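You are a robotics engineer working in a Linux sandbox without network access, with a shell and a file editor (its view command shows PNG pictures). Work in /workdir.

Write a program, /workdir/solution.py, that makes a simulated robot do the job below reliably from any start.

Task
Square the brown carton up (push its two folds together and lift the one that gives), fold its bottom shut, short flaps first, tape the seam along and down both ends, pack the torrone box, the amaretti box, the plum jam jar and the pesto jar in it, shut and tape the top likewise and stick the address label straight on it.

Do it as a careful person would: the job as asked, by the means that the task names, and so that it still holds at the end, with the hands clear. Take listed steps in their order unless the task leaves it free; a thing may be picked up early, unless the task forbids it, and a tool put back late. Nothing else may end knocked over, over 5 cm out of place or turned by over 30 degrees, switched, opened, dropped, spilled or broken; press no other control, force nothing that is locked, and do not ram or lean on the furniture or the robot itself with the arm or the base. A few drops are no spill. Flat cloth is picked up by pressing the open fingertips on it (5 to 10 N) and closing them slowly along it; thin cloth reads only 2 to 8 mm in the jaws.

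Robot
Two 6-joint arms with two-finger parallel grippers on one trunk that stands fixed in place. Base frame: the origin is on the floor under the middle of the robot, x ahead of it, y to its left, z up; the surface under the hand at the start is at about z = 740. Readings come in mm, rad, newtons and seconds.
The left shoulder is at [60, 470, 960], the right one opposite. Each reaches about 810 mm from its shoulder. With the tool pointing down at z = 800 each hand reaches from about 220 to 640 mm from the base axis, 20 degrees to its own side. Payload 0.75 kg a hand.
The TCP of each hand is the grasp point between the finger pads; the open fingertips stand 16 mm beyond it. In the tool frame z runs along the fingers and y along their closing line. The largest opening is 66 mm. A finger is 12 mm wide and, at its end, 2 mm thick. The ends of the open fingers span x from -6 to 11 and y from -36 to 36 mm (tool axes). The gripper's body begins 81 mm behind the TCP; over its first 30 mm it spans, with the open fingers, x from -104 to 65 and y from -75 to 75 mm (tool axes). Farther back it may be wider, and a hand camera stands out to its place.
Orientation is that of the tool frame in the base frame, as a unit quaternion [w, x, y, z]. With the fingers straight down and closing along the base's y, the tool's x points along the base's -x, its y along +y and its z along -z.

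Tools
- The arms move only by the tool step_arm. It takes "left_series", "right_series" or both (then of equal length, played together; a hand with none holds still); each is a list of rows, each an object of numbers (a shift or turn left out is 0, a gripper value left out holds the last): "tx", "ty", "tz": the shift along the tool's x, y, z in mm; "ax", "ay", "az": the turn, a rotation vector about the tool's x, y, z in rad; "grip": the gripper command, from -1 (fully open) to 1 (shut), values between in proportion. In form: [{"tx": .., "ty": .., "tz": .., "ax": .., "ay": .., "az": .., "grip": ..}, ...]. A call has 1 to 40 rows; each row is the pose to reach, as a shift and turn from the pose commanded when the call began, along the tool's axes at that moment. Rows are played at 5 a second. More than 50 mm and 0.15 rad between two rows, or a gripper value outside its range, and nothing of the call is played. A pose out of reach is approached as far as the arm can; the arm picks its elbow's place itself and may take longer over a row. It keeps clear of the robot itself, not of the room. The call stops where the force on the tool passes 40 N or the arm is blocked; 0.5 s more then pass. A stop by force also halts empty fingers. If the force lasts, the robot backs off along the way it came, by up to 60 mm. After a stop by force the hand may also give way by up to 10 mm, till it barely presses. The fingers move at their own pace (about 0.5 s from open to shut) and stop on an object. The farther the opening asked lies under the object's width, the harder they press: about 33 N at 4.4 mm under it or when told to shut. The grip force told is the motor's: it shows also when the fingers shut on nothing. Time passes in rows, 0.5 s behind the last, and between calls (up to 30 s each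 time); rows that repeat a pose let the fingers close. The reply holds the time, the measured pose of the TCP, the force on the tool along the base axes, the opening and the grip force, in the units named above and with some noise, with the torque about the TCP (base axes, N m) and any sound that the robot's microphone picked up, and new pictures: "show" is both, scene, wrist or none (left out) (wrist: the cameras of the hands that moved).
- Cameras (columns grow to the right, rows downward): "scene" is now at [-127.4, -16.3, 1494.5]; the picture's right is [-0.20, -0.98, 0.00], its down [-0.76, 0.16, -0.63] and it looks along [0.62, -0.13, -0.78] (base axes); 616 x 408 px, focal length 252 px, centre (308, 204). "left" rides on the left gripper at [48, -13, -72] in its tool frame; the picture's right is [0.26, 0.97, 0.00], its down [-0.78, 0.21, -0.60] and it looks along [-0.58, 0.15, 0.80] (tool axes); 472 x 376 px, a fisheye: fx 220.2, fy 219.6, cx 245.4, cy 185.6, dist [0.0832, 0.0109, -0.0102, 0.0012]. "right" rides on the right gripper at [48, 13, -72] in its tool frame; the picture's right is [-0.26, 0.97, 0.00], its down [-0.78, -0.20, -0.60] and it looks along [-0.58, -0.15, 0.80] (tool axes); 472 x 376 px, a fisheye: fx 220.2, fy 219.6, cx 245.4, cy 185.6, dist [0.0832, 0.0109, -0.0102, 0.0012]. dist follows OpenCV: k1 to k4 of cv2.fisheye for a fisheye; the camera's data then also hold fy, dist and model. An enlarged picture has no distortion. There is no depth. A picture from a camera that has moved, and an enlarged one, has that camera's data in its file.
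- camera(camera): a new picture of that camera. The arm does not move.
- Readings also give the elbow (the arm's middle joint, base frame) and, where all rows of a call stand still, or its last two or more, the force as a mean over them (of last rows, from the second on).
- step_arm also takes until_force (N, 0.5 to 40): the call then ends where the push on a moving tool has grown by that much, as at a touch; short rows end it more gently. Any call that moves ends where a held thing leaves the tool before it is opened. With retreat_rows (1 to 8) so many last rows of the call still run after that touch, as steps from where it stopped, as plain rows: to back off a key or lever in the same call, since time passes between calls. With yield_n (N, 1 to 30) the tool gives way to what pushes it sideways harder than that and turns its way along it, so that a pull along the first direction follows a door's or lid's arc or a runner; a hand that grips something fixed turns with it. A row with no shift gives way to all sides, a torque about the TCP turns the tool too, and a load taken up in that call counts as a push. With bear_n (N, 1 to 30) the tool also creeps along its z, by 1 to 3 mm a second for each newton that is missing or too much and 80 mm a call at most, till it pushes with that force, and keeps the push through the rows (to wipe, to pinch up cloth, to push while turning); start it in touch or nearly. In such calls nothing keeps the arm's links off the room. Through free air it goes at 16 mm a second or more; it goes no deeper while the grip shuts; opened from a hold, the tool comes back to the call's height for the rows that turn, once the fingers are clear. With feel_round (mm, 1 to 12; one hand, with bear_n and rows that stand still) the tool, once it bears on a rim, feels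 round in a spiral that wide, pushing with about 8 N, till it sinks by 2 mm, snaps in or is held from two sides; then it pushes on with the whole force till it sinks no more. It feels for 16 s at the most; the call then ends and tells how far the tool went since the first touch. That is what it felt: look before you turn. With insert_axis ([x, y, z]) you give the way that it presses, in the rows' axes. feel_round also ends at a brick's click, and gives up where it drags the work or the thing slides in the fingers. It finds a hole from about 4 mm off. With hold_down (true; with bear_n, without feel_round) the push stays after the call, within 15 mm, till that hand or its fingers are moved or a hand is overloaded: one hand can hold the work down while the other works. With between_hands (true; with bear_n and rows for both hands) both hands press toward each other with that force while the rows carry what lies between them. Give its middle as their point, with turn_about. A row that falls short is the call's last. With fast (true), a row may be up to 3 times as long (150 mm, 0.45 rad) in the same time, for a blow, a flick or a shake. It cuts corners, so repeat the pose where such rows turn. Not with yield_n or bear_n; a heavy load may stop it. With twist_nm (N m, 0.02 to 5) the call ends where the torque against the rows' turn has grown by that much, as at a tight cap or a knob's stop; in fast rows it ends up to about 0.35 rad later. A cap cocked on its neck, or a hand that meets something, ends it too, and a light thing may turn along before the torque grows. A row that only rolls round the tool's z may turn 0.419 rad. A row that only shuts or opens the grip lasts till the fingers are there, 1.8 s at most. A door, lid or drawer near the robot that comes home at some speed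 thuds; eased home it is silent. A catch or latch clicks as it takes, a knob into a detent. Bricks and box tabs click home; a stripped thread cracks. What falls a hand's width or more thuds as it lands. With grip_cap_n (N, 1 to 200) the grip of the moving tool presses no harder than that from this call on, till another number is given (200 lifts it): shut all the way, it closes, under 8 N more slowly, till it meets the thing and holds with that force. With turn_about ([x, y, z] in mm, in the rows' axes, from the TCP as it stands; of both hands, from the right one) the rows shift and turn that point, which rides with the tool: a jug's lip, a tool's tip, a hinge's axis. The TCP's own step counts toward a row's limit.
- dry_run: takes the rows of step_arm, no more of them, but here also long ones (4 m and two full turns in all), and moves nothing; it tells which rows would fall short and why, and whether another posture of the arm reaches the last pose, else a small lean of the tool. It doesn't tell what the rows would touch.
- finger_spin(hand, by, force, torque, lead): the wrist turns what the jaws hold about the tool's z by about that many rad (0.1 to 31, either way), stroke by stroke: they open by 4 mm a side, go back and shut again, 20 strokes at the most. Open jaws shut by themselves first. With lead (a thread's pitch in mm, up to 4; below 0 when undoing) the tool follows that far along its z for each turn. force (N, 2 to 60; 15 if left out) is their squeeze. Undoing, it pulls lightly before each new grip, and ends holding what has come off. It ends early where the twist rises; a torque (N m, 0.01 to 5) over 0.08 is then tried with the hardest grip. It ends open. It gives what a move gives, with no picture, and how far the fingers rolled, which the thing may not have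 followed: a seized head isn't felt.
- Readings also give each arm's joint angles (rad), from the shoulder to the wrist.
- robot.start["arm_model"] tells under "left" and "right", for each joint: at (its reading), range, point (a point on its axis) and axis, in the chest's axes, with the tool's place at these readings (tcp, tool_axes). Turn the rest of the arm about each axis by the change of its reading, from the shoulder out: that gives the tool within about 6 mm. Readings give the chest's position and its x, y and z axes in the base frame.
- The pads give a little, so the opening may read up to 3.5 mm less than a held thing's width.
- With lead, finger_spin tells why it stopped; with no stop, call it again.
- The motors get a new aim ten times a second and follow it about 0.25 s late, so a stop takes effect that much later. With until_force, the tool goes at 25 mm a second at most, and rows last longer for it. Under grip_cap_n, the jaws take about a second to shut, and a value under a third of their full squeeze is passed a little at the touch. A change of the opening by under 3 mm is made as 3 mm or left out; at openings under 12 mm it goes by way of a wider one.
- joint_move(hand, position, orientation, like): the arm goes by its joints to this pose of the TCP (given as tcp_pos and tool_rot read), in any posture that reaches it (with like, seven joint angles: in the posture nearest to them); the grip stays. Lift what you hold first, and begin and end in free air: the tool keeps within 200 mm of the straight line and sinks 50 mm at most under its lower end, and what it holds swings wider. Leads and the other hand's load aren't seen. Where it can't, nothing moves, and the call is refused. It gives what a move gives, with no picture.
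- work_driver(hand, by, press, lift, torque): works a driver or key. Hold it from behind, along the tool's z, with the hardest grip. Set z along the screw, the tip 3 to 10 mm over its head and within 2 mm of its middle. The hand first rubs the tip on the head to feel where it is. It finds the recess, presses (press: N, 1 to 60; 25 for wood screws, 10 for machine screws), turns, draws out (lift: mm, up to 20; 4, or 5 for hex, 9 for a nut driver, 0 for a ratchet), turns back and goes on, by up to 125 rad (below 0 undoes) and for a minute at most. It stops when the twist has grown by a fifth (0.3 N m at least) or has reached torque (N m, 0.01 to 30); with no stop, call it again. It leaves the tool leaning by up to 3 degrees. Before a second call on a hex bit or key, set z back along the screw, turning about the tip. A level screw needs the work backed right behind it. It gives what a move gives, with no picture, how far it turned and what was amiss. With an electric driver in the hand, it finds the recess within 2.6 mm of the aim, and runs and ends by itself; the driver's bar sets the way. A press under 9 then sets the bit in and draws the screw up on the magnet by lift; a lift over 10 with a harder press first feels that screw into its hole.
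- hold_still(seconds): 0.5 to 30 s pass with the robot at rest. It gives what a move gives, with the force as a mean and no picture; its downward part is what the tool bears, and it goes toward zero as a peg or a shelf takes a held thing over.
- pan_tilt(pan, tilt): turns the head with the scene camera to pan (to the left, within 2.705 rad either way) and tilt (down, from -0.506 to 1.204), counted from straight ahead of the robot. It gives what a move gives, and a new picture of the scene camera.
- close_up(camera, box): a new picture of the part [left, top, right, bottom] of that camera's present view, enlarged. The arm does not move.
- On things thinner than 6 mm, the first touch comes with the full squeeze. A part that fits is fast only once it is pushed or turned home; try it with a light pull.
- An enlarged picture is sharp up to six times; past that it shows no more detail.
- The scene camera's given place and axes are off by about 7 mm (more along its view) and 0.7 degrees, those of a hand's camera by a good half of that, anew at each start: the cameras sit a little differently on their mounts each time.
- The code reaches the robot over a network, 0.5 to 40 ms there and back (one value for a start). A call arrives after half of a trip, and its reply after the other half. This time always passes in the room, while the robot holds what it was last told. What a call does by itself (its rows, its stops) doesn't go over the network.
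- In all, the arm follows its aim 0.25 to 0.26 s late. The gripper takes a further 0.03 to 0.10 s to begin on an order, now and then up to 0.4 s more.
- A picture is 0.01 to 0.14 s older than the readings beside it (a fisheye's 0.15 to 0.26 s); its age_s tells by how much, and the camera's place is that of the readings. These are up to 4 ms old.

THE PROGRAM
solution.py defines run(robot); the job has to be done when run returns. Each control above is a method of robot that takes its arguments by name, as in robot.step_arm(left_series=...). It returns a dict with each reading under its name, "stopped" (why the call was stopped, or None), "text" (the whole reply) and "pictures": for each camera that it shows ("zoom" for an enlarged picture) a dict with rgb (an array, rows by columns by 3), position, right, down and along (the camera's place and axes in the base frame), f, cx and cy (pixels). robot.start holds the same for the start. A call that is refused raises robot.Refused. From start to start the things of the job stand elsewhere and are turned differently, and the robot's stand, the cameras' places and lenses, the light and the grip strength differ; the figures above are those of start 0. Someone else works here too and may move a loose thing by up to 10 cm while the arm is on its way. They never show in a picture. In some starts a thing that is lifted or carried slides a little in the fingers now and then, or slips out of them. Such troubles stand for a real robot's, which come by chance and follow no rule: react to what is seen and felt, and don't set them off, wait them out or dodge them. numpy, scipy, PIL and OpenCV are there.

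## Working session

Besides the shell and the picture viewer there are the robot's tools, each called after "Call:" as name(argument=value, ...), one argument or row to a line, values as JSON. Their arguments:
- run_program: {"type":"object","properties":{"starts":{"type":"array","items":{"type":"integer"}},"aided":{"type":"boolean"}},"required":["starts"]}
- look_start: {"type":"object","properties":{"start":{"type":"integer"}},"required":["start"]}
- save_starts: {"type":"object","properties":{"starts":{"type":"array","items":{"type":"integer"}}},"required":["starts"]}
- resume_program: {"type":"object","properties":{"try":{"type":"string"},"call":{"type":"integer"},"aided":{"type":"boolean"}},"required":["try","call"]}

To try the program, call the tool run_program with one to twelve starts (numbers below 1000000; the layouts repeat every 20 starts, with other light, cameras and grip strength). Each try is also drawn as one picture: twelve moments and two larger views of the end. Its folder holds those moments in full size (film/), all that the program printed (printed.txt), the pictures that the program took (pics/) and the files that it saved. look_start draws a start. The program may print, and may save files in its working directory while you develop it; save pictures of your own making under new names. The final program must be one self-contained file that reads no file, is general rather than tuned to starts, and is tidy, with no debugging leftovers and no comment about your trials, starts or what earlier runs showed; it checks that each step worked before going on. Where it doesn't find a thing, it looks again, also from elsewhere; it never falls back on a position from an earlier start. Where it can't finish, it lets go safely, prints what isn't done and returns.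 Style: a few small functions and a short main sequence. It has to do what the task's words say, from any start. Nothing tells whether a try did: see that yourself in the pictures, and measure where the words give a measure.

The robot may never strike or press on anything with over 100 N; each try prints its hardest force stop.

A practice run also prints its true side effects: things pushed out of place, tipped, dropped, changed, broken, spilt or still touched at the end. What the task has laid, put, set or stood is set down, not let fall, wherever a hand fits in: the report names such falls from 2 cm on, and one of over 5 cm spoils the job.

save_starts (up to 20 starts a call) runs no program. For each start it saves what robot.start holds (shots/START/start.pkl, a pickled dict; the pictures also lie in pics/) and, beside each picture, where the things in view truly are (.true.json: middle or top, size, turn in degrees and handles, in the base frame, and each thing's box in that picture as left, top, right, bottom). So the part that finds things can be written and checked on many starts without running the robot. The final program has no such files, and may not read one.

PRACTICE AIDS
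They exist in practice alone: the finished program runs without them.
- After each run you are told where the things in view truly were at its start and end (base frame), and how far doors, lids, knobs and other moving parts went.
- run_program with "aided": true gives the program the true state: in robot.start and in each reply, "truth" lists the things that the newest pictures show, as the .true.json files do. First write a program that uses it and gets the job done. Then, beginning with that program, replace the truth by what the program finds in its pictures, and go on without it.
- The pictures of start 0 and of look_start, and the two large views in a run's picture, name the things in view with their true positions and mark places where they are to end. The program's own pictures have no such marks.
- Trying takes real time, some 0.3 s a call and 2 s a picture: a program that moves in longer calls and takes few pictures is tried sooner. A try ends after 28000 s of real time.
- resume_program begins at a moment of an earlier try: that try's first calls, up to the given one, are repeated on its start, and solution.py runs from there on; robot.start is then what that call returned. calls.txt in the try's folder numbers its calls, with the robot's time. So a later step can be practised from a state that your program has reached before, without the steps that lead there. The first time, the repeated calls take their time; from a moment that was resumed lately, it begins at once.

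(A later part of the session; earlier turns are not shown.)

Call:
run_program(
  starts=[6,18,19],
  aided=true,
)

```text
start 6: the program ran to its end; ended at 185 s after 195 calls; force stops 0; side effects: gift jam is still touched; picture: runs/057_start6/film.png
truly, at the start (base frame, mm): brown carton middle [372.0, -134.0, 742.0], turned -99.0 degrees; torrone box middle [318.0, 86.0, 755.0], turned -98.0 degrees; brown carton inside top [323.0, -126.0, 823.0], turned -99.0 degrees; amaretti box middle [368.0, 254.0, 758.0], turned 61.0 degrees; plum jam jar middle [399.0, 83.0, 770.0], turned -1.0 degrees; pesto jar middle [232.0, 165.0, 770.0], turned -177.0 degrees; address label middle [506.0, 173.0, 815.0], turned -90.0 degrees; brown carton left wall middle [377.0, -99.0, 748.0], turned to 2.0 degrees (shut 90.0, open 0.0); brown carton left bottom flap middle [286.0, -85.0, 748.0], turned to 0.0 degrees (shut 90.0, open 0.0); brown carton front bottom flap middle [277.0, -119.0, 742.0], turned to 0.0 degrees (shut 90.0, open 0.0); brown carton left top flap middle [469.0, -113.0, 748.0], turned to 0.0 degrees (shut 90.0, open 0.0); label feeder middle [532.0, 173.0, 777.0], turned -90.0 degrees; brown carton front top flap middle [467.0, -148.0, 742.0], turned to 0.0 degrees (shut 90.0, open 0.0); brown carton back wall middle [348.0, -292.0, 751.0], turned to 178.0 degrees (shut 90.0, open 0.0); brown carton back bottom flap middle [253.0, -277.0, 751.0], turned to 0.0 degrees (shut 90.0, open 0.0); brown carton back top flap middle [443.0, -306.0, 751.0], turned to 0.0 degrees (shut 90.0, open 0.0)
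truly, at the end (base frame, mm): brown carton middle [372.0, -134.0, 742.0], turned -99.0 degrees; torrone box middle [592.0, 441.0, 755.0], turned 180.0 degrees; brown carton inside top [323.0, -126.0, 823.0], turned -99.0 degrees; amaretti box middle [437.0, 443.0, 758.0], turned 0.0 degrees; plum jam jar middle [399.0, 81.0, 770.0], turned -2.0 degrees; pesto jar middle [314.0, 444.0, 770.0], turned -179.0 degrees; address label middle [506.0, 173.0, 815.0], turned -90.0 degrees; red tape gun middle [468.0, -558.0, 769.0], turned 15.0 degrees; label feeder middle [532.0, 173.0, 777.0], turned -90.0 degrees; brown carton left wall middle [377.0, -99.0, 748.0], turned to 2.0 degrees (shut 90.0, open 0.0); brown carton left bottom flap middle [286.0, -85.0, 748.0], turned to 0.0 degrees (shut 90.0, open 0.0); brown carton left top flap middle [469.0, -113.0, 748.0], turned to 0.0 degrees (shut 90.0, open 0.0); brown carton front bottom flap middle [277.0, -119.0, 742.0], turned to 0.0 degrees (shut 90.0, open 0.0); brown carton front top flap middle [467.0, -148.0, 742.0], turned to 0.0 degrees (shut 90.0, open 0.0); brown carton right top flap middle [434.0, -340.0, 745.0], turned to -0.0 degrees (shut 90.0, open 0.0); brown carton right wall middle [342.0, -327.0, 745.0], turned to 2.0 degrees (shut 90.0, open 0.0)
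truly, parts that move: brown carton left wall turns from 90 (shut) to 0 (open) degrees: 2 at the start, 2 to 2 on the way, 2 at the end; brown carton left bottom flap turns from 90 (shut) to 0 (open) degrees: 0 at the start, 0 to 0 on the way, 0 at the end; brown carton front bottom flap turns from 90 (shut) to 0 (open) degrees: 0 at the start, 0 to 0 on the way, 0 at the end; brown carton left top flap turns from 90 (shut) to 0 (open) degrees: 0 at the start, 0 to 0 on the way, 0 at the end; brown carton front top flap turns from 90 (shut) to 0 (open) degrees: 0 at the start, 0 to 0 on the way, 0 at the end; brown carton back wall turns from 90 (shut) to 0 (open) degrees: 178 at the start, 178 to 178 on the way, 178 at the end; brown carton back bottom flap turns from 90 (shut) to 0 (open) degrees: 0 at the start, 0 to 0 on the way, 0 at the end; brown carton back top flap turns from 90 (shut) to 0 (open) degrees: 0 at the start, 0 to 0 on the way, 0 at the end

start 18: the program ran to its end; ended at 176 s after 184 calls; force stops 0; side effects: gift jam is still touched; picture: runs/057_start18/film.png
truly, at the start (base frame, mm): brown carton middle [390.0, -112.0, 742.0], turned -67.0 degrees; torrone box middle [409.0, 245.0, 755.0], turned -95.0 degrees; brown carton inside top [345.0, -131.0, 823.0], turned -67.0 degrees; amaretti box middle [524.0, 227.0, 758.0], turned -80.0 degrees; plum jam jar middle [527.0, 104.0, 770.0], turned 20.0 degrees; pesto jar middle [354.0, 94.0, 770.0], turned -74.0 degrees; address label middle [615.0, 177.0, 815.0], turned -96.0 degrees; brown carton left bottom flap middle [292.0, -116.0, 748.0], turned to 0.0 degrees (shut 90.0, open 0.0); brown carton front bottom flap middle [302.0, -149.0, 742.0],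 turned to 0.0 degrees (shut 90.0, open 0.0); brown carton left wall middle [377.0, -79.0, 748.0], turned to 2.0 degrees (shut 90.0, open 0.0); label feeder middle [641.0, 175.0, 777.0], turned -96.0 degrees; brown carton left top flap middle [462.0, -43.0, 748.0], turned to 0.0 degrees (shut 90.0, open 0.0); brown carton front top flap middle [479.0, -74.0, 742.0], turned to 0.0 degrees (shut 90.0, open 0.0); brown carton back bottom flap middle [364.0, -297.0, 751.0], turned to 0.0 degrees (shut 90.0, open 0.0); brown carton back wall middle [453.0, -259.0, 751.0], turned to 178.0 degrees (shut 90.0, open 0.0); brown carton back top flap middle [542.0, -221.0, 751.0], turned to 0.0 degrees (shut 90.0, open 0.0)
truly, at the end (base frame, mm): brown carton middle [390.0, -112.0, 742.0], turned -67.0 degrees; torrone box middle [576.0, 461.0, 755.0], turned -180.0 degrees; brown carton inside top [345.0, -131.0, 823.0], turned -67.0 degrees; amaretti box middle [455.0, 458.0, 758.0], turned 91.0 degrees; plum jam jar middle [525.0, 105.0, 771.0], turned 20.0 degrees; pesto jar middle [354.0, 94.0, 770.0], turned -74.0 degrees; address label middle [615.0, 177.0, 815.0], turned -96.0 degrees; red tape gun middle [525.0, -553.0, 769.0], turned 15.0 degrees; label feeder middle [641.0, 175.0, 777.0], turned -96.0 degrees; brown carton left top flap middle [462.0, -43.0, 748.0], turned to 0.0 degrees (shut 90.0, open 0.0); brown carton front top flap middle [479.0, -74.0, 742.0], turned to 0.0 degrees (shut 90.0, open 0.0); brown carton left wall middle [377.0, -79.0, 748.0], turned to 2.0 degrees (shut 90.0, open 0.0); brown carton right bottom flap middle [382.0, -327.0, 745.0], turned to -0.0 degrees (shut 90.0, open 0.0); brown carton right wall middle [467.0, -292.0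, 745.0], turned to 2.0 degrees (shut 90.0, open 0.0); brown carton left bottom flap middle [292.0, -116.0, 748.0], turned to 0.0 degrees (shut 90.0, open 0.0); brown carton back top flap middle [542.0, -221.0, 751.0], turned to 0.0 degrees (shut 90.0, open 0.0)
truly, parts that move: brown carton left bottom flap turns from 90 (shut) to 0 (open) degrees: 0 at the start, 0 to 0 on the way, 0 at the end; brown carton front bottom flap turns from 90 (shut) to 0 (open) degrees: 0 at the start, 0 to 0 on the way, 0 at the end; brown carton left wall turns from 90 (shut) to 0 (open) degrees: 2 at the start, 2 to 2 on the way, 2 at the end; brown carton left top flap turns from 90 (shut) to 0 (open) degrees: 0 at the start, 0 to 0 on the way, 0 at the end; brown carton front top flap turns from 90 (shut) to 0 (open) degrees: 0 at the start, 0 to 0 on the way, 0 at the end; brown carton back bottom flap turns from 90 (shut) to 0 (open) degrees: 0 at the start, 0 to 0 on the way, 0 at the end; brown carton back wall turns from 90 (shut) to 0 (open) degrees: 178 at the start, 178 to 178 on the way, 178 at the end; brown carton back top flap turns from 90 (shut) to 0 (open) degrees: 0 at the start, 0 to 0 on the way, 0 at the end

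start 19: the program ran to its end; ended at 149 s after 162 calls; force stops 1, the hardest at 40 N; side effects: gift cookies is still touched; gift label is still touched; picture: runs/057_start19/film.png
truly, at the start (base frame, mm): brown carton middle [386.0, -151.0, 742.0], turned -124.0 degrees; torrone box middle [296.0, 94.0, 755.0], turned -91.0 degrees; brown carton inside top [345.0, -124.0, 823.0], turned -124.0 degrees; amaretti box middle [393.0, 90.0, 758.0], turned -89.0 degrees; plum jam jar middle [262.0, 219.0, 770.0], turned -55.0 degrees; pesto jar middle [380.0, 220.0, 770.0], turned -88.0 degrees; address label middle [490.0, 82.0, 815.0], turned -77.0 degrees; brown carton left wall middle [405.0, -122.0, 748.0], turned to 2.0 degrees (shut 90.0, open 0.0); brown carton left top flap middle [482.0, -174.0, 748.0], turned to 0.0 degrees (shut 90.0, open 0.0); brown carton front top flap middle [466.0, -205.0, 742.0], turned to 0.0 degrees (shut 90.0, open 0.0); brown carton back wall middle [297.0, -284.0, 751.0], turned to 178.0 degrees (shut 90.0, open 0.0); brown carton left bottom flap middle [329.0, -71.0, 748.0], turned to 0.0 degrees (shut 90.0, open 0.0); brown carton front bottom flap middle [306.0, -98.0, 742.0], turned to 0.0 degrees (shut 90.0, open 0.0); brown carton back top flap middle [377.0, -338.0, 751.0], turned to 0.0 degrees (shut 90.0, open 0.0); brown carton back bottom flap middle [217.0, -231.0, 751.0], turned to 0.0 degrees (shut 90.0, open 0.0); label feeder middle [515.0, 88.0, 777.0], turned -77.0 degrees
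truly, at the end (base frame, mm): brown carton middle [386.0, -151.0, 742.0], turned -124.0 degrees; torrone box middle [579.0, 454.0, 755.0], turned 1.0 degrees; brown carton inside top [345.0, -124.0, 823.0], turned -124.0 degrees; amaretti box middle [394.0, 90.0, 758.0], turned -89.0 degrees; plum jam jar middle [262.0, 219.0, 770.0], turned -55.0 degrees; pesto jar middle [380.0, 220.0, 770.0], turned -88.0 degrees; address label middle [491.0, 82.0, 817.0], turned -77.0 degrees; red tape gun middle [434.0, -600.0, 769.0], turned 15.0 degrees; label feeder middle [515.0, 88.0, 777.0], turned -77.0 degrees; brown carton left bottom flap middle [329.0, -71.0, 748.0], turned to 0.0 degrees (shut 90.0, open 0.0); brown carton front bottom flap middle [306.0, -98.0, 742.0], turned to 0.0 degrees (shut 90.0, open 0.0); brown carton left wall middle [405.0, -122.0, 748.0], turned to 2.0 degrees (shut 90.0, open 0.0); brown carton left top flap middle [482.0, -174.0, 748.0], turned to 0.0 degrees (shut 90.0, open 0.0); brown carton right top flap middle [354.0, -365.0, 745.0], turned to -0.0 degrees (shut 90.0, open 0.0); brown carton front top flap middle [466.0, -205.0, 742.0], turned to 0.0 degrees (shut 90.0, open 0.0); brown carton back top flap middle [377.0, -338.0, 751.0], turned to 0.0 degrees (shut 90.0, open 0.0)
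truly, parts that move: brown carton left wall turns from 90 (shut) to 0 (open) degrees: 2 at the start, 2 to 2 on the way, 2 at the end; brown carton left top flap turns from 90 (shut) to 0 (open) degrees: 0 at the start, 0 to 0 on the way, 0 at the end; brown carton front top flap turns from 90 (shut) to 0 (open) degrees: 0 at the start, 0 to 0 on the way, 0 at the end; brown carton back wall turns from 90 (shut) to 0 (open) degrees: 178 at the start, 178 to 178 on the way, 178 at the end; brown carton left bottom flap turns from 90 (shut) to 0 (open) degrees: 0 at the start, 0 to 0 on the way, 0 at the end; brown carton front bottom flap turns from 90 (shut) to 0 (open) degrees: 0 at the start, 0 to 0 on the way, 0 at the end; brown carton back top flap turns from 90 (shut) to 0 (open) degrees: 0 at the start, 0 to 0 on the way, 0 at the end; brown carton back bottom flap turns from 90 (shut) to 0 (open) degrees: 0 at the start, 0 to 0 on the way, 0 at the end
```

```bash
cd /workdir; cat runs/057_start*/say.txt | cut -c1-260; ls; wc -l src/*.py
```

```text
   5 head carton 0.65 [393 -121 23 2 0 0 -0 -0] err[3 -9 0] k178
   7 head leaflet 0.61 [735 -212 1]  
   91 head carton 0.88 [396 -115 23 2 -0 0 -0 -0] err[6 -3 -0] k178
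   92 head leaflet 0.50 [742 -200 2]  
   94 head tape gu 0.77 [538 -435 -3] err[2 -3 -1] 
   96 head label 0.96 [621 177 -6] err[6 0 0] 
   98 head torrone 1.00 [414 246 85] err[5 1 -0] 
   100 head amarett 0.91 [530 227 -80] err[6 -0 0] 
   102 head plum ja 0.76 [359 95 -8] err[-168 -9 0] 
   104 head pesto j 0.55 [532 103 -13] err[178 9 0] 
== 0 call 107 t 100 real 103
   108 head tape gu 0.77 [538 -435 -3] err[2 -3 -1] 
   111 hand tape gu 0.69 [527 -431 -0] err[-9 1 2] 
   128 hand tape gu 0.80 [567 -537 15] err[8 -2 -0] 
== 1 call 129 t 119 real 121
   130 head torrone 0.88 [414 246 85] err[5 1 -0] 
   133 hand torrone 0.93 [414 241 85] err[5 -4 0] 
   149 hand torrone 0.93 [584 460 0] err[8 -1 0] 
== 2 call 150 t 140 real 141
   151 head amarett 0.92 [530 227 -80] err[6 -0 0] 
   154 hand amarett 0.77 [528 223 -81] err[4 -4 -1] 
   170 hand amarett 0.55 [459 458 90] err[4 -0 -1] 
== 3 call 171 t 165 real 167
   172 head plum ja 0.54 [531 103 8] err[4 -1 0] 
   176 hand plum ja 0.87 [527 101 2] err[-0 -3 0] 
FAIL 4 make room from the plum jam jar: Trouble('the plum jam jar is not in the fingers') call 183 @set_aside:1348 move_to:1319 carry:1302 take:1290 check:24
   5 head carton 0.95 [390 -158 -34 2 -0 0 -0 -0] err[4 -7 0] k178
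   7 head leaflet 0.55 [650 -253 0]  
   93 head carton 0.96 [389 -147 -34 2 -0 0 -0 -0]  k178
   94 head leaflet 0.53 [649 -241 0]  
   96 head tape gu 0.77 [399 -522 0] err[3 4 -1] 
   98 head label 0.96 [493 89 13] err[3 7 0] 
   100 head torrone 0.95 [298 99 -91] err[2 5 -0] 
   102 head amarett 1.00 [395 96 -89] err[2 6 0] 
   104 head plum ja 0.51 [382 227 3] err[120 8 0] 
   106 head pesto j 0.56 [263 225 13] err[-117 5 0] 
== 0 call 109 t 100 real 101
   110 head tape gu 0.77 [399 -522 0] err[3 4 -1] 
   113 hand tape gu 1.00 [389 -521 2] err[-7 5 1] 
   129 hand tape gu 0.94 [478 -576 15] err[10 6 0] 
== 1 call 130 t 117 real 117
   131 head torrone 1.00 [298 99 -91] err[2 5 -0] 
   134 hand torrone 0.83 [295 95 -93] err[-1 1 -2] 
   151 hand torrone 0.98 [578 462 1] err[-1 8 0] 
== 2 call 152 t 141 real 137
   153 head amarett 1.00 [395 96 -89] err[2 6 0] 
   156 hand amarett 0.80 [392 94 -90] err[-1 4 -1] 
  !! stopped 161 stopped in row 2 (left hand): the force on the tool passed its limit at 40 N (the readings are from after the stop); the commanded pose is now the measured one
FAIL 3 make room from the amaretti box: Trouble('a move was stopped (stopped in row 2 (left hand): the force on the tool passed its limit at 40 N (the readings are from after the stop); the commanded pose is now the measured one)') call 161 @set_aside:1348 mov
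   5 head carton 0.61 [383 -129 -9 2 0 0 -0 -0] err[11 5 0] k178
   7 head leaflet 0.61 [544 -148 -5]  
   92 head carton 0.97 [367 -133 -9 2 0 0 -0 -0] err[-5 1 0] k178
   93 head leaflet 0.50 [529 -152 -5]  
   95 head tape gu 0.77 [474 -486 6] err[-5 0 -1] 
   97 head label 0.96 [502 176 -0] err[-4 3 -0] 
   99 head torrone 0.99 [312 88 82] err[-6 2 0] 
   101 head amarett 0.99 [362 258 61] err[-6 4 -0] 
   103 head plum ja 0.81 [227 168 1] err[-172 85 0] 
   105 head pesto j 0.85 [391 84 13] err[159 -81 0] 
== 0 call 108 t 100 real 105
   109 head tape gu 0.76 [474 -486 6] err[-5 0 -1] 
   112 hand tape gu 0.84 [468 -486 7] err[-11 -0 0] 
   125 hand tape gu 0.88 [500 -539 15] err[-2 1 0] 
== 1 call 126 t 116 real 119
   127 head torrone 1.00 [312 88 82] err[-6 2 0] 
   130 hand torrone 0.98 [313 85 83] err[-5 -1 1] 
   146 hand torrone 0.69 [585 446 -2] err[-7 5 -2] 
== 2 call 147 t 139 real 142
   148 head amarett 0.95 [363 258 61] err[-5 4 -0] 
   151 hand amarett 0.85 [361 256 61] err[-7 2 0] 
   166 hand amarett 0.82 [431 445 -0] err[-6 2 -0] 
== 3 call 167 t 158 real 160
   168 head plum ja 0.80 [227 168 -2] err[-172 85 0] 
   171 hand plum ja 0.60 [225 167 2] err[-174 84 0] 
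   186 hand plum ja 0.72 [305 447 -14] err[-94 364 0] 
== 4 call 187 t 178 real 178
   188 head pesto j 0.64 [393 85 1] err[79 -359 0] 
   191 hand pesto j 0.69 [393 82 5] err[79 -362 0] 
FAIL 5 make room from the pesto jar: Trouble('the pesto jar is not in the fingers') call 194 @set_aside:1348 move_to:1319 carry:1302 take:1290 check:24
build.sh
dev
kin.sh
last.sh
mont.py
pics
runs
shots
solution.py
src
start0
state
v
  143 src/p1.py
  175 src/p2.py
  216 src/p3.py
  177 src/p4.py
  213 src/p5.py
   97 src/p6.py
  213 src/p7.py
  144 src/p8.py
  234 src/p9.py
 1612 total
```

```bash
cd /workdir; cat src/p1.py src/p2.py src/p3.py
```

```text
"""Makes up a carton, packs it, tapes it shut and labels it.

Lengths are in mm and angles in degrees, except joint angles (rad). Poses are 4 x 4 matrices; the pose of a hand
is that of the point between its fingertips.
"""
from collections import namedtuple
from functools import cache, cached_property
from itertools import pairwise, product

import cv2
import numpy as np
from numpy.linalg import inv, norm
from scipy.spatial.transform import Rotation

TABLE = 740.0


class Trouble(Exception):
    """A step did not come out as it should."""


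def check(ok, what):
    if not ok:
        raise Trouble(what)


# ------------------------------------------------------------------------------------------------------ geometry

Part = namedtuple('Part', 'pose half sides')


def vec(*values):
    return np.array(values, float)


def unit(v):
    return v / norm(v, axis=-1, keepdims=True)


def at(x=0.0, y=0.0, z=0.0):
    return vec([1, 0, 0, x], [0, 1, 0, y], [0, 0, 1, z], [0, 0, 0, 1])


def turned(x=0.0, y=0.0, z=0.0):
    """The turn by this rotation vector."""
    pose = np.eye(4)
    pose[:3, :3] = cv2.Rodrigues(np.radians(vec(x, y, z)))[0]
    return pose


def rx(angle):
    return turned(x=angle)


def ry(angle):
    return turned(y=angle)


def rz(angle):
    return turned(z=angle)


def axes(x, y, z, origin=(0, 0, 0)):
    pose = at(*origin)
    pose[:3, :3] = Rotation.from_matrix(np.c_[x, y, z]).as_matrix()
    return pose


def spot(x, y, yaw=0.0):
    """A pose on the table."""
    return at(x, y, TABLE) @ rz(yaw)


def yaw_of(pose):
    return np.degrees(np.arctan2(pose[1, 0], pose[0, 0]))


def apply(pose, points):
    return np.asarray(points, float) @ pose[:3, :3].T + pose[:3, 3]


def difference(a, b):
    """Shift and turn from pose a to pose b, along the base axes."""
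    return b[:3, 3] - a[:3, 3], np.degrees(cv2.Rodrigues(b[:3, :3] @ a[:3, :3].T)[0].ravel())


def distance(a, b):
    return norm(a[:3, 3] - b[:3, 3])


def blend(a, b, share):
    shift, turn = difference(a, b)
    pose = turned(*turn * share) @ a
    pose[:3, 3] = a[:3, 3] + shift * share
    return pose


def subdivide(paths, step, angle):
    """Cuts paths of equally many poses into common steps of at most this length and angle."""
    steps = [[] for _ in paths]
    for legs in zip(*map(pairwise, paths)):
        count = 1 + int(max(max(norm(s) / step, norm(t) / angle) for s, t in (difference(*leg) for leg in legs)))
        for poses, leg in zip(steps, legs):
            poses += [blend(*leg, (i + 1) / count) for i in range(count)]
    return steps


def wrapped(angle, period=360.0):
    return (angle + period / 2) % period - period / 2


def block(pose, x, y, z, sides=4):
    """A box over these ranges of the pose's axes; with many sides, a cylinder along z."""
    ranges = vec(x, y, z)
    return Part(pose @ at(*ranges.mean(1)), np.ptp(ranges, axis=1) / 2, sides)


def disc(pose, radius, z):
    return block(pose, (-radius, radius), (-radius, radius), z, 24)


def grid(*values):
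    return vec(*product(*values))


def span(low, high, step):
    return np.linspace(low, high, 1 + int(np.ceil(abs(high - low) / step)))


def gaps(points, parts):
    """Distance of each point from the nearest part, below zero inside it."""
    nearest = np.full(len(points), np.inf)
    for pose, half, sides in parts:
        local = np.abs((points - pose[:3, 3]) @ pose[:3, :3])
        beyond = local - half if sides == 4 else np.c_[norm(local[:, :2], axis=1), local[:, 2]] - half[1:]
        nearest = np.minimum(nearest, norm(np.maximum(beyond, 0), axis=1) + np.minimum(beyond.max(1), 0))
    return nearest


def corners(parts):
    return np.concatenate([apply(pose, grid(*[(-1, 1)] * 3) * half) for pose, half, _ in parts])


# ---------------------------------------------------------------------------------------------------------- arms

JOINTS = [0, 1, 3, 4, 5, 6]
TIP = at(3, 0, 16)
DOWN = ry(180)
SIDEWAYS = rz(90) @ DOWN
SAG = vec(0, -1.88, -2, -13, -10, 0) / 1000
FRICTION = vec(4.3, 4.2, 2, 3, 3, 7.3) / 1000
LOAD_FRICTION = vec(0, 0.85, 1.3, 0, 0, 0) / 1000
TABLE_TOP = block(at(), (150, 900), (-1100, 700), (600, TABLE))
TRUNK = block(at(), (-300, 172), (-800, 800), (600, 838))
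Plan = namedtuple('Plan', 'tcps aim command heading')


@cache
def hand_points(width):
    """Points on the outside of the hand at this opening, from the fingertips."""
    fingers = [(x, side * (width / 2 + y), -back) for back in span(0, 86, 9) for side in (-1, 1)
               for x in (-5 - min(0.35 * back, 25), 5 + min(0.004 * back ** 2, 20))
               for y in (0.096 * back, 2 + min(0.42 * back, 25))]
    rail = grid((-21, 15), span(-76, 76, 19), (-116, -88))
    cameras = np.r_[grid((37, 57), (-23, 23), (-106, -86)), grid((-115, -89, -63), (-22, 0, 22), (-159, -135, -111))]
    return np.r_[fingers, rail, cameras, grid((-33, 27), (-28, 28), span(-236, -116, 24))]


def rows_from(origin, poses):
    moves = (difference(at(), inv(origin) @ pose) for pose in poses)
    return [dict(zip(('tx', 'ty', 'tz', 'ax', 'ay', 'az'), np.r_[shift, np.radians(turn)].tolist()))
            for shift, turn in moves]


class Arm:
    """Kinematics of one arm, with its calibration and with the give of its soft joints."""

    def __init__(self, name, start):
        model, chest = start['arm_model'][name], vec(*start['chest position'])
        self.name, self.side = name, 1 if name == 'left' else -1
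        self.zero, self.range = vec(*model['at'])[JOINTS], vec(*model['range'])[JOINTS]
        self.points, self.axes = vec(*model['point'])[JOINTS] + chest, unit(vec(*model['axis'])[JOINTS])
        self.tip = axes(*model['tool_axes'], chest + model['tcp']) @ TIP
        self.errors = np.zeros(17)
        self.held, self.load, self.mass = None, np.zeros((0, 3)), 0.0
        self.read(start)
        self.command = self.q + self.lead(self.q, 0)
        self.note_free()

    def read(self, reply):
        self.q = vec(*reply[self.name + '_joint angles'])[JOINTS]
        self.width = reply[self.name + '_gripper_width']

    def chain(self, q):
        """Pose of the hand by the plain model, and a point and the direction of each joint's axis."""
        pose, points, directions = np.eye(4), [], []
        for point, axis, angle in zip(self.points, self.axes, q - self.zero):
            points.append(pose[:3, :3] @ point + pose[:3, 3])
            directions.append(pose[:3, :3] @ axis)
            joint = np.eye(4)
            joint[:3, :3] = cv2.Rodrigues(axis * angle)[0]
            joint[:3, 3] = point - joint[:3, :3] @ point
            pose = pose @ joint
        return pose @ self.tip, vec(*points), vec(*directions)

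    def mount(self, errors):
        return at(*self.points[0] + errors[6:9]) @ turned(*errors[9:11]) @ at(*-self.points[0])

    def true_pose(self, q, errors):
        """errors: six joint offsets, shift and tilt of the arm's mount, shift and turn of its camera."""
        return self.mount(errors) @ self.chain(q + np.radians(errors[:6]))[0]

    def camera_fix(self, q, errors):
        """What takes the told place of the hand's camera to its true place."""
        lens = at(45, 0, -88)
        return self.true_pose(q, errors) @ lens @ at(*errors[11:14]) @ turned(*errors[14:]) @ inv(
            self.chain(q)[0] @ lens)

    @property
    def pose(self):
        return self.true_pose(self.q, self.errors)

    def joints_for(self, pose, q):
        """Joint angles near q that give this pose, whatever their limits; None where it is out of reach."""
        goal, offsets = inv(self.mount(self.errors)) @ pose, np.radians(self.errors[:6])
        q = q + offsets
        for _ in range(40):
            now, points, directions = self.chain(q)
            shift, turn = difference(now, goal)
            miss = np.r_[shift, 200 * np.radians(turn)]
            if norm(miss) < 0.05:
                break
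            slopes = np.c_[np.cross(directions, now[:3, 3] - points), 200 * directions]
            step = np.linalg.solve(slopes @ slopes.T + 25 * np.eye(6), slopes @ miss)
            q = q + step * min(1, 0.4 / np.abs(step).max())
        return q - offsets if norm(miss) < 1.5 else None

    def slack(self, q):
        return np.minimum(q - self.range[:, 0], self.range[:, 1] - q).min(-1)

    def follow(self, poses, q):
        """Joint angles along the poses from q on; None where the arm cannot follow."""
        track = []
        for pose in poses:
            q = self.joints_for(pose, q)
            if q is None or self.slack(q) < 0.02:
                return None
            track.append(q)
        return vec(*track)

    def postures(self, pose):
        """The joint angles that give this pose: with the wrist bent one way or the other."""
        x, y, z = apply(pose, (0, 0, -216)) - self.points[1]
        for roll, bend in product((0, 1.5, -1.5), (1.2, -1.2)) if norm((x, y, z)) < 610 else ():
            q = self.joints_for(pose, vec(np.arctan2(y, x) * self.axes[0, 2], 0.2, 1.7, roll, bend, 0))
            if q is not None and self.slack(q * (1, 1, 1, 0, 0, 0)) > 0.02:
                flipped = q * (1, 1, 1, 1, -1, 1) + (0, 0, 0, np.pi, 0, np.pi)
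                return [q for q in wrapped(vec(q, flipped), 2 * np.pi) if self.slack(q) > 0.02]
        return []

    def track(self, path):
        """Joint angles along the path, in the posture that follows it most easily; None where none does."""
        def effort(track):
            strain = 30 * max(0, 0.25 - self.slack(track).min()) + 20 * max(0, 0.3 - np.abs(track[:, 4]).min())
            return strain + np.abs(track[0] - self.q).sum() / 2

        poses = subdivide([[path[0], *path]], 40, 12)[0]
        tracks = [self.follow(poses, q) for q in self.postures(path[0])]
        return min((track for track in tracks if track is not None), key=effort, default=None)

    def lead(self, q, heading):
        """How far the command must lead the joints against gravity, and against friction when heading either way."""
        pose, points, directions = self.chain(q)
        torque = np.zeros(6)
        for centre, count, mass in ((points[2], 2, 1.2), (points[4], 4, 1.0), (apply(pose, (-18, 0, -126)), 6, 0.8),
                                    (apply(pose, self.load.sum(0) / max(len(self.load), 1)), 6, self.mass)):
            torque[:count] -= mass * 9.81e-3 * np.cross(directions[:count], centre - points[:count])[:, 2]
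        return SAG * torque + heading * (FRICTION + LOAD_FRICTION * np.abs(torque))

    def plan(self, poses):
        """The commands for the TCP that lead the hand through the poses, from its present command on."""
        q = self.q if self.aim is None else self.joints_for(self.aim, self.q)
        track = None if q is None else self.follow(poses, q)
        check(track is not None, f'the {self.name} arm cannot follow its path')
        heading, commands = self.heading, [self.command]
        for before, after in pairwise([q, *track]):
            heading = np.clip(heading + (after - before) / 0.002, -1, 1)
            commands.append(after + self.lead(after, heading))
        return Plan([self.tcp(command) for command in commands], poses[-1], commands[-1], heading)

    def tcp(self, q):
        return self.chain(q)[0] @ inv(TIP)

    def note_free(self):
        """The hand touches nothing, so its command lies within the joints' friction of where it is."""
        low, high = self.lead(self.q, -1), self.lead(self.q, 1)
        lead = np.clip(self.command - self.q, low, high)
        self.command, self.heading, self.aim = self.q + lead, (2 * lead - low - high) / (high - low), None

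    def body(self, q):
        """Points on the arm, and the thickness round each."""
        joints = self.chain(q)[1]
        links = np.r_[np.linspace(joints[1], joints[2], 8)[4:], np.linspace(joints[2], joints[4], 8)]
        hand = apply(self.true_pose(q, self.errors), np.r_[hand_points(round(self.width)), self.load])
        return np.r_[links, hand], np.r_[np.full(len(links), 34), np.zeros(len(hand))]

    def parts(self):
        """The arm as it stands, in boxes."""
        _, joints, (_, across, *_) = self.chain(self.q)
        pose, w = self.pose, self.width / 2
        links = [block(axes(across, np.cross(unit(b - a), across), unit(b - a), a), (-32, 32), (-32, 32),
                       (-25, norm(b - a) + 25)) for a, b in (joints[[1, 2]], joints[[2, 4]])]
        fingers = [block(pose, x, side * vec(w, w + y), z) for side in (-1, 1) for x, y, z in (
            ((-13, 8), 12, (-22, 0)), ((-22, 15), 22, (-48, -22)), ((-30, 25), 28, (-88, -48)))]
        return [*links, *fingers, block(pose, (-21, 15), (-76, 76), (-116, -88)),
                block(pose, (-115, 27), (-24, 24), (-160, -111)), block(pose, (-35, 30), (-35, 35), (-240, -116))]


# -------------------------------------------------------------------------------------------------------- vision

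TABLE_COLOUR = vec(120, 148, 168)
Edges = namedtuple('Edges', 'owner local points outward outer')


class Style(namedtuple('Style', 'inside outside step inner_reach', defaults=(None, 4, 0))):
    """How a thing looks: its colours, those beside it (None: any other), the spacing of points on its outline,
    and within what reach the edges between its own parts are trusted."""

    def around(self, colour):
        return self.outside(colour) if self.outside else anything(colour) & ~self.inside(colour)


def warmth(colour):
    return np.log((colour[..., 0] + 6) / (colour[..., 2] + 6))


def greenness(colour):
    return np.log((colour[..., 1] + 6) / np.sqrt((colour[..., 0] + 6) * (colour[..., 2] + 6)))


def is_table(colour):
    return (np.abs(warmth(colour) + 0.44) < 0.26) & (greenness(colour) > -0.02) & (colour[..., 2] > 60)


def off_table(colour):
    return anything(colour) & ~is_table(colour)


def is_card(colour):
    return (np.abs(warmth(colour) - 0.62) < 0.38) & (greenness(colour) > -0.05) & (colour[..., 0] > 40)


def is_red(colour):
    return (warmth(colour) > 0.45) & (greenness(colour) < -0.2 * warmth(colour))


def is_orange(colour):
    return (warmth(colour) > 0.5) & (np.abs(greenness(colour)) < 0.25 * warmth(colour))


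def is_blue(colour):
    return (warmth(colour) < -0.25) & (greenness(colour) < -0.02) & (colour[..., 2] > 60)


def is_white(colour):
    return (np.abs(warmth(colour) - 0.05) < 0.2) & (colour.min(-1) > 140)


def is_lid(colour):
    return (warmth(colour) > -0.16) & (colour[..., 1] > 70)


def anything(colour):
    return np.isfinite(colour[..., 0])


class Picture:
    """A picture with its camera's place; fix corrects the place that the robot told."""

    def __init__(self, data, fix, balance=1.0):
        self.data, self.balance = data, balance
        self.told = axes(data['right'], data['down'], data['along'], data['position'])
        self.pose = fix @ self.told

    @cached_property
    def image(self):
        return cv2.GaussianBlur((self.data['rgb'] * self.balance).astype(np.float32), (0, 0), 0.7)

    @property
    def eye(self):
        return self.pose[:3, 3]

    def pixels(self, points):
        x, y, z = np.moveaxis((points - self.eye) @ self.pose[:3, :3], -1, 0)
        data, scale = self.data, 1 / np.maximum(z, 1e-3)
        if data.get('model') == 'fisheye':
            radius = np.hypot(x, y) + 1e-9
            angle = np.minimum(np.arctan2(radius, z), 1.5)
            scale = angle * np.polyval([*data['dist'][::-1], 1], angle ** 2) / radius
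        return np.stack([data['cx'] + data['f'] * x * scale, data['cy'] + data.get('fy', data['f']) * y * scale], -1)

    def colours(self, points):
        """The colours at which a table of points is seen; NaN outside the picture."""
        pixels = (self.pixels(points) - 0.5).astype(np.float32)
        return cv2.remap(self.image, pixels, None, cv2.INTER_LINEAR, borderValue=(np.nan,) * 3)

    def from_above(self, xs, ys, z=TABLE):
        return self.colours(np.stack(np.broadcast_arrays(xs[:, None], ys, z), -1))


@cache
def prism(sides):
    """Face normals of the prism whose faces lie at distance 1, and its edges with the two faces of each."""
    angles = np.arange(sides) * 2 * np.pi / sides
    normals = np.r_[np.c_[np.cos(angles), np.sin(angles), 0 * angles], [(0, 0, 1), (0, 0, -1)]]
    corners = apply(rz(180 / sides), normals[:sides]) / np.cos(np.pi / sides)
    top, bottom, edges = corners + (0, 0, 1), corners - (0, 0, 1), []
    for i in range(sides):
        edges += [(top[i - 1], top[i], i, sides), (bottom[i - 1], bottom[i], i, sides + 1),
                  (top[i], bottom[i], i, (i + 1) % sides)]
    return normals, edges


def first_hit(eye, points, parts):
    """Share of the way from the eye to each point at which a part is first met; inf where none is."""
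    hit = np.full(len(points), np.inf)
    for pose, half, sides in parts:
        faces = pose[:3, :3] / half @ prism(sides)[0].T
        slope = (points - eye) @ faces + 1e-12
        share = (1 - (eye - pose[:3, 3]) @ faces) / slope
        near, far = np.where(slope < 0, share, 0).max(1), np.where(slope > 0, share, np.inf).min(1)
        hit = np.where(near < far, np.minimum(hit, near), hit)
    return hit


def on_parts(parts, owner, local):
    poses = vec(*(part.pose for part in parts))[owner]
    return np.einsum('nij,nj->ni', poses[:, :3, :3], local) + poses[:, :3, 3]


def outline(parts, eye, step, hidden_by=()):
    """Visible points on the parts' outlines; outer marks those with none of the parts behind them."""
    found = []
    for number, (pose, half, sides) in enumerate(parts):
        normals, edges = prism(sides)
        view = apply(inv(pose), eye)
        facing = normals @ (view / half) > 1
        for a, b, one, other in edges:
            a, b = a * half, b * half
            if facing[one] != facing[other] and (sides > 4 or norm(b - a) > 6):
                count = 1 + int(norm(b - a) / step)
                out = unit(np.cross(b - a, a - view))
                out = pose[:3, :3] @ out * np.sign(out @ a)
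                found += [(number, a + (b - a) * (i + 0.5) / count, out) for i in range(count)]
    owner, local, outward = map(np.array, zip(*found))
    points = on_parts(parts, owner, local)
    hit = first_hit(eye, points + 0.3 * outward, parts)
    outer = np.isinf(hit) & np.isinf(first_hit(eye, points + 5 * outward, parts))
    seen = (hit > 1) & (first_hit(eye, points, hidden_by) > 1)
    return Edges(owner[seen], local[seen], points[seen], outward[seen], outer[seen])


def colour_steps(picture, edges, reach, style):
    """For each edge point the offset in mm and the strength of the sharpest fitting colour step within reach."""
    check(len(edges.points), 'a thing is hidden')
    quarter = np.median(norm(edges.points - picture.eye, axis=1)) / picture.data['f'] / 4
    count = 10 + int(max(6, reach / quarter))
    offsets = np.arange(-count, count + 1) * quarter
    colours = picture.colours(edges.points[:, None] + offsets[:, None] * edges.outward[:, None])
    within, beyond = colours[:, :-20], colours[:, 20:]
    strength = np.sum((colours[:, 7:-13] - colours[:, 13:-7]) * unit(within - beyond + 1e-3), 2)
    fitting = style.inside(within) & np.where(edges.outer[:, None], style.around(beyond), style.inside(beyond))
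    strength = np.where(fitting & np.isfinite(strength), strength, 0)
    return offsets[10:-10][strength.argmax(1)], strength.max(1)


def edge_planes(picture, parts, reach, style, hidden_by=()):
    """The edges found near the parts' outline, each as the normal of a plane through the camera, in its axes."""
    edges = outline(parts, picture.eye, style.step, hidden_by)
    offset, strength = colour_steps(picture, edges, reach, style)
    good = (strength > 4) & (edges.outer | (reach < style.inner_reach))
    rays = edges.points - picture.eye
    normals = edges.outward - rays * (offset / np.sum(rays ** 2, 1))[:, None]
    return edges.owner[good], edges.local[good], normals[good] @ picture.pose[:3, :3]


def plane_misses(pose, parts, owner, local, normals):
    return np.sum((on_parts(parts, owner, local) - pose[:3, 3]) @ pose[:3, :3] * normals, 1)


def robust_solve(misses, x, prior, spread, scale):
    """A few Gauss-Newton steps in which misses beyond scale count less and less."""
    for _ in range(3):
        now = misses(x)
        slopes = vec(*(misses(x + nudge) - now for nudge in 0.01 * np.eye(len(x)))) / 0.01
        weighted = slopes / (1 + (now / scale) ** 2)
        x = x - np.linalg.solve(weighted @ slopes.T + np.diag(spread ** -2.0),
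                                weighted @ now + (x - prior) / spread ** 2)
    return x


def fit(shape, x, spread, pictures, style, hidden_by, reaches=(14, 7, 3.5, 2.5)):
    """Fits shape(x) to the edges in the pictures; returns x and the share of its visible outline that is confirmed."""
    def misses(x):
        parts = shape(x)
        return np.concatenate([plane_misses(picture.pose, parts, *planes) for picture, planes in zip(pictures, found)])

    prior = x
    for reach in reaches:
        found = [edge_planes(picture, shape(x), reach, style, hidden_by) for picture in pictures]
        x = robust_solve(misses, x, prior, spread, reach / 4)
    confirmed, expected = 0, 0
    for picture in pictures:
        edges = outline(shape(x), picture.eye, style.step, hidden_by)
        offset, strength = colour_steps(picture, edges, 4, style)
        confirmed += np.sum(edges.outer & (strength > 4) & (np.abs(offset) < 2.5))
        expected += np.sum(edges.outer & anything(picture.colours(edges.points[None])[0]))
    return x, confirmed / max(expected, 25)


def sweep(picture, shape, x, places, turns, style):
    """Tries shape(x) at these places with these yaws, and returns the x at which its outline suits best."""
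    options = []
    for turn in turns:
        trial = np.r_[places.mean(0), turn, x[3:]]
        edges = outline(shape(trial), picture.eye, 2 * style.step)
        points, outward = edges.points[edges.outer], edges.outward[edges.outer] * style.step
        moved = points + np.c_[places - trial[:2], np.zeros(len(places))][:, None]
        score = np.mean([style.inside(picture.colours(moved - margin * outward))
                         & style.around(picture.colours(moved + margin * outward)) for margin in (0.75, 1.75)], (0, 2))
        options.append((score.max(), np.r_[places[score.argmax()], trial[2:]]))
    return max(options, key=lambda option: option[0])[1]
```

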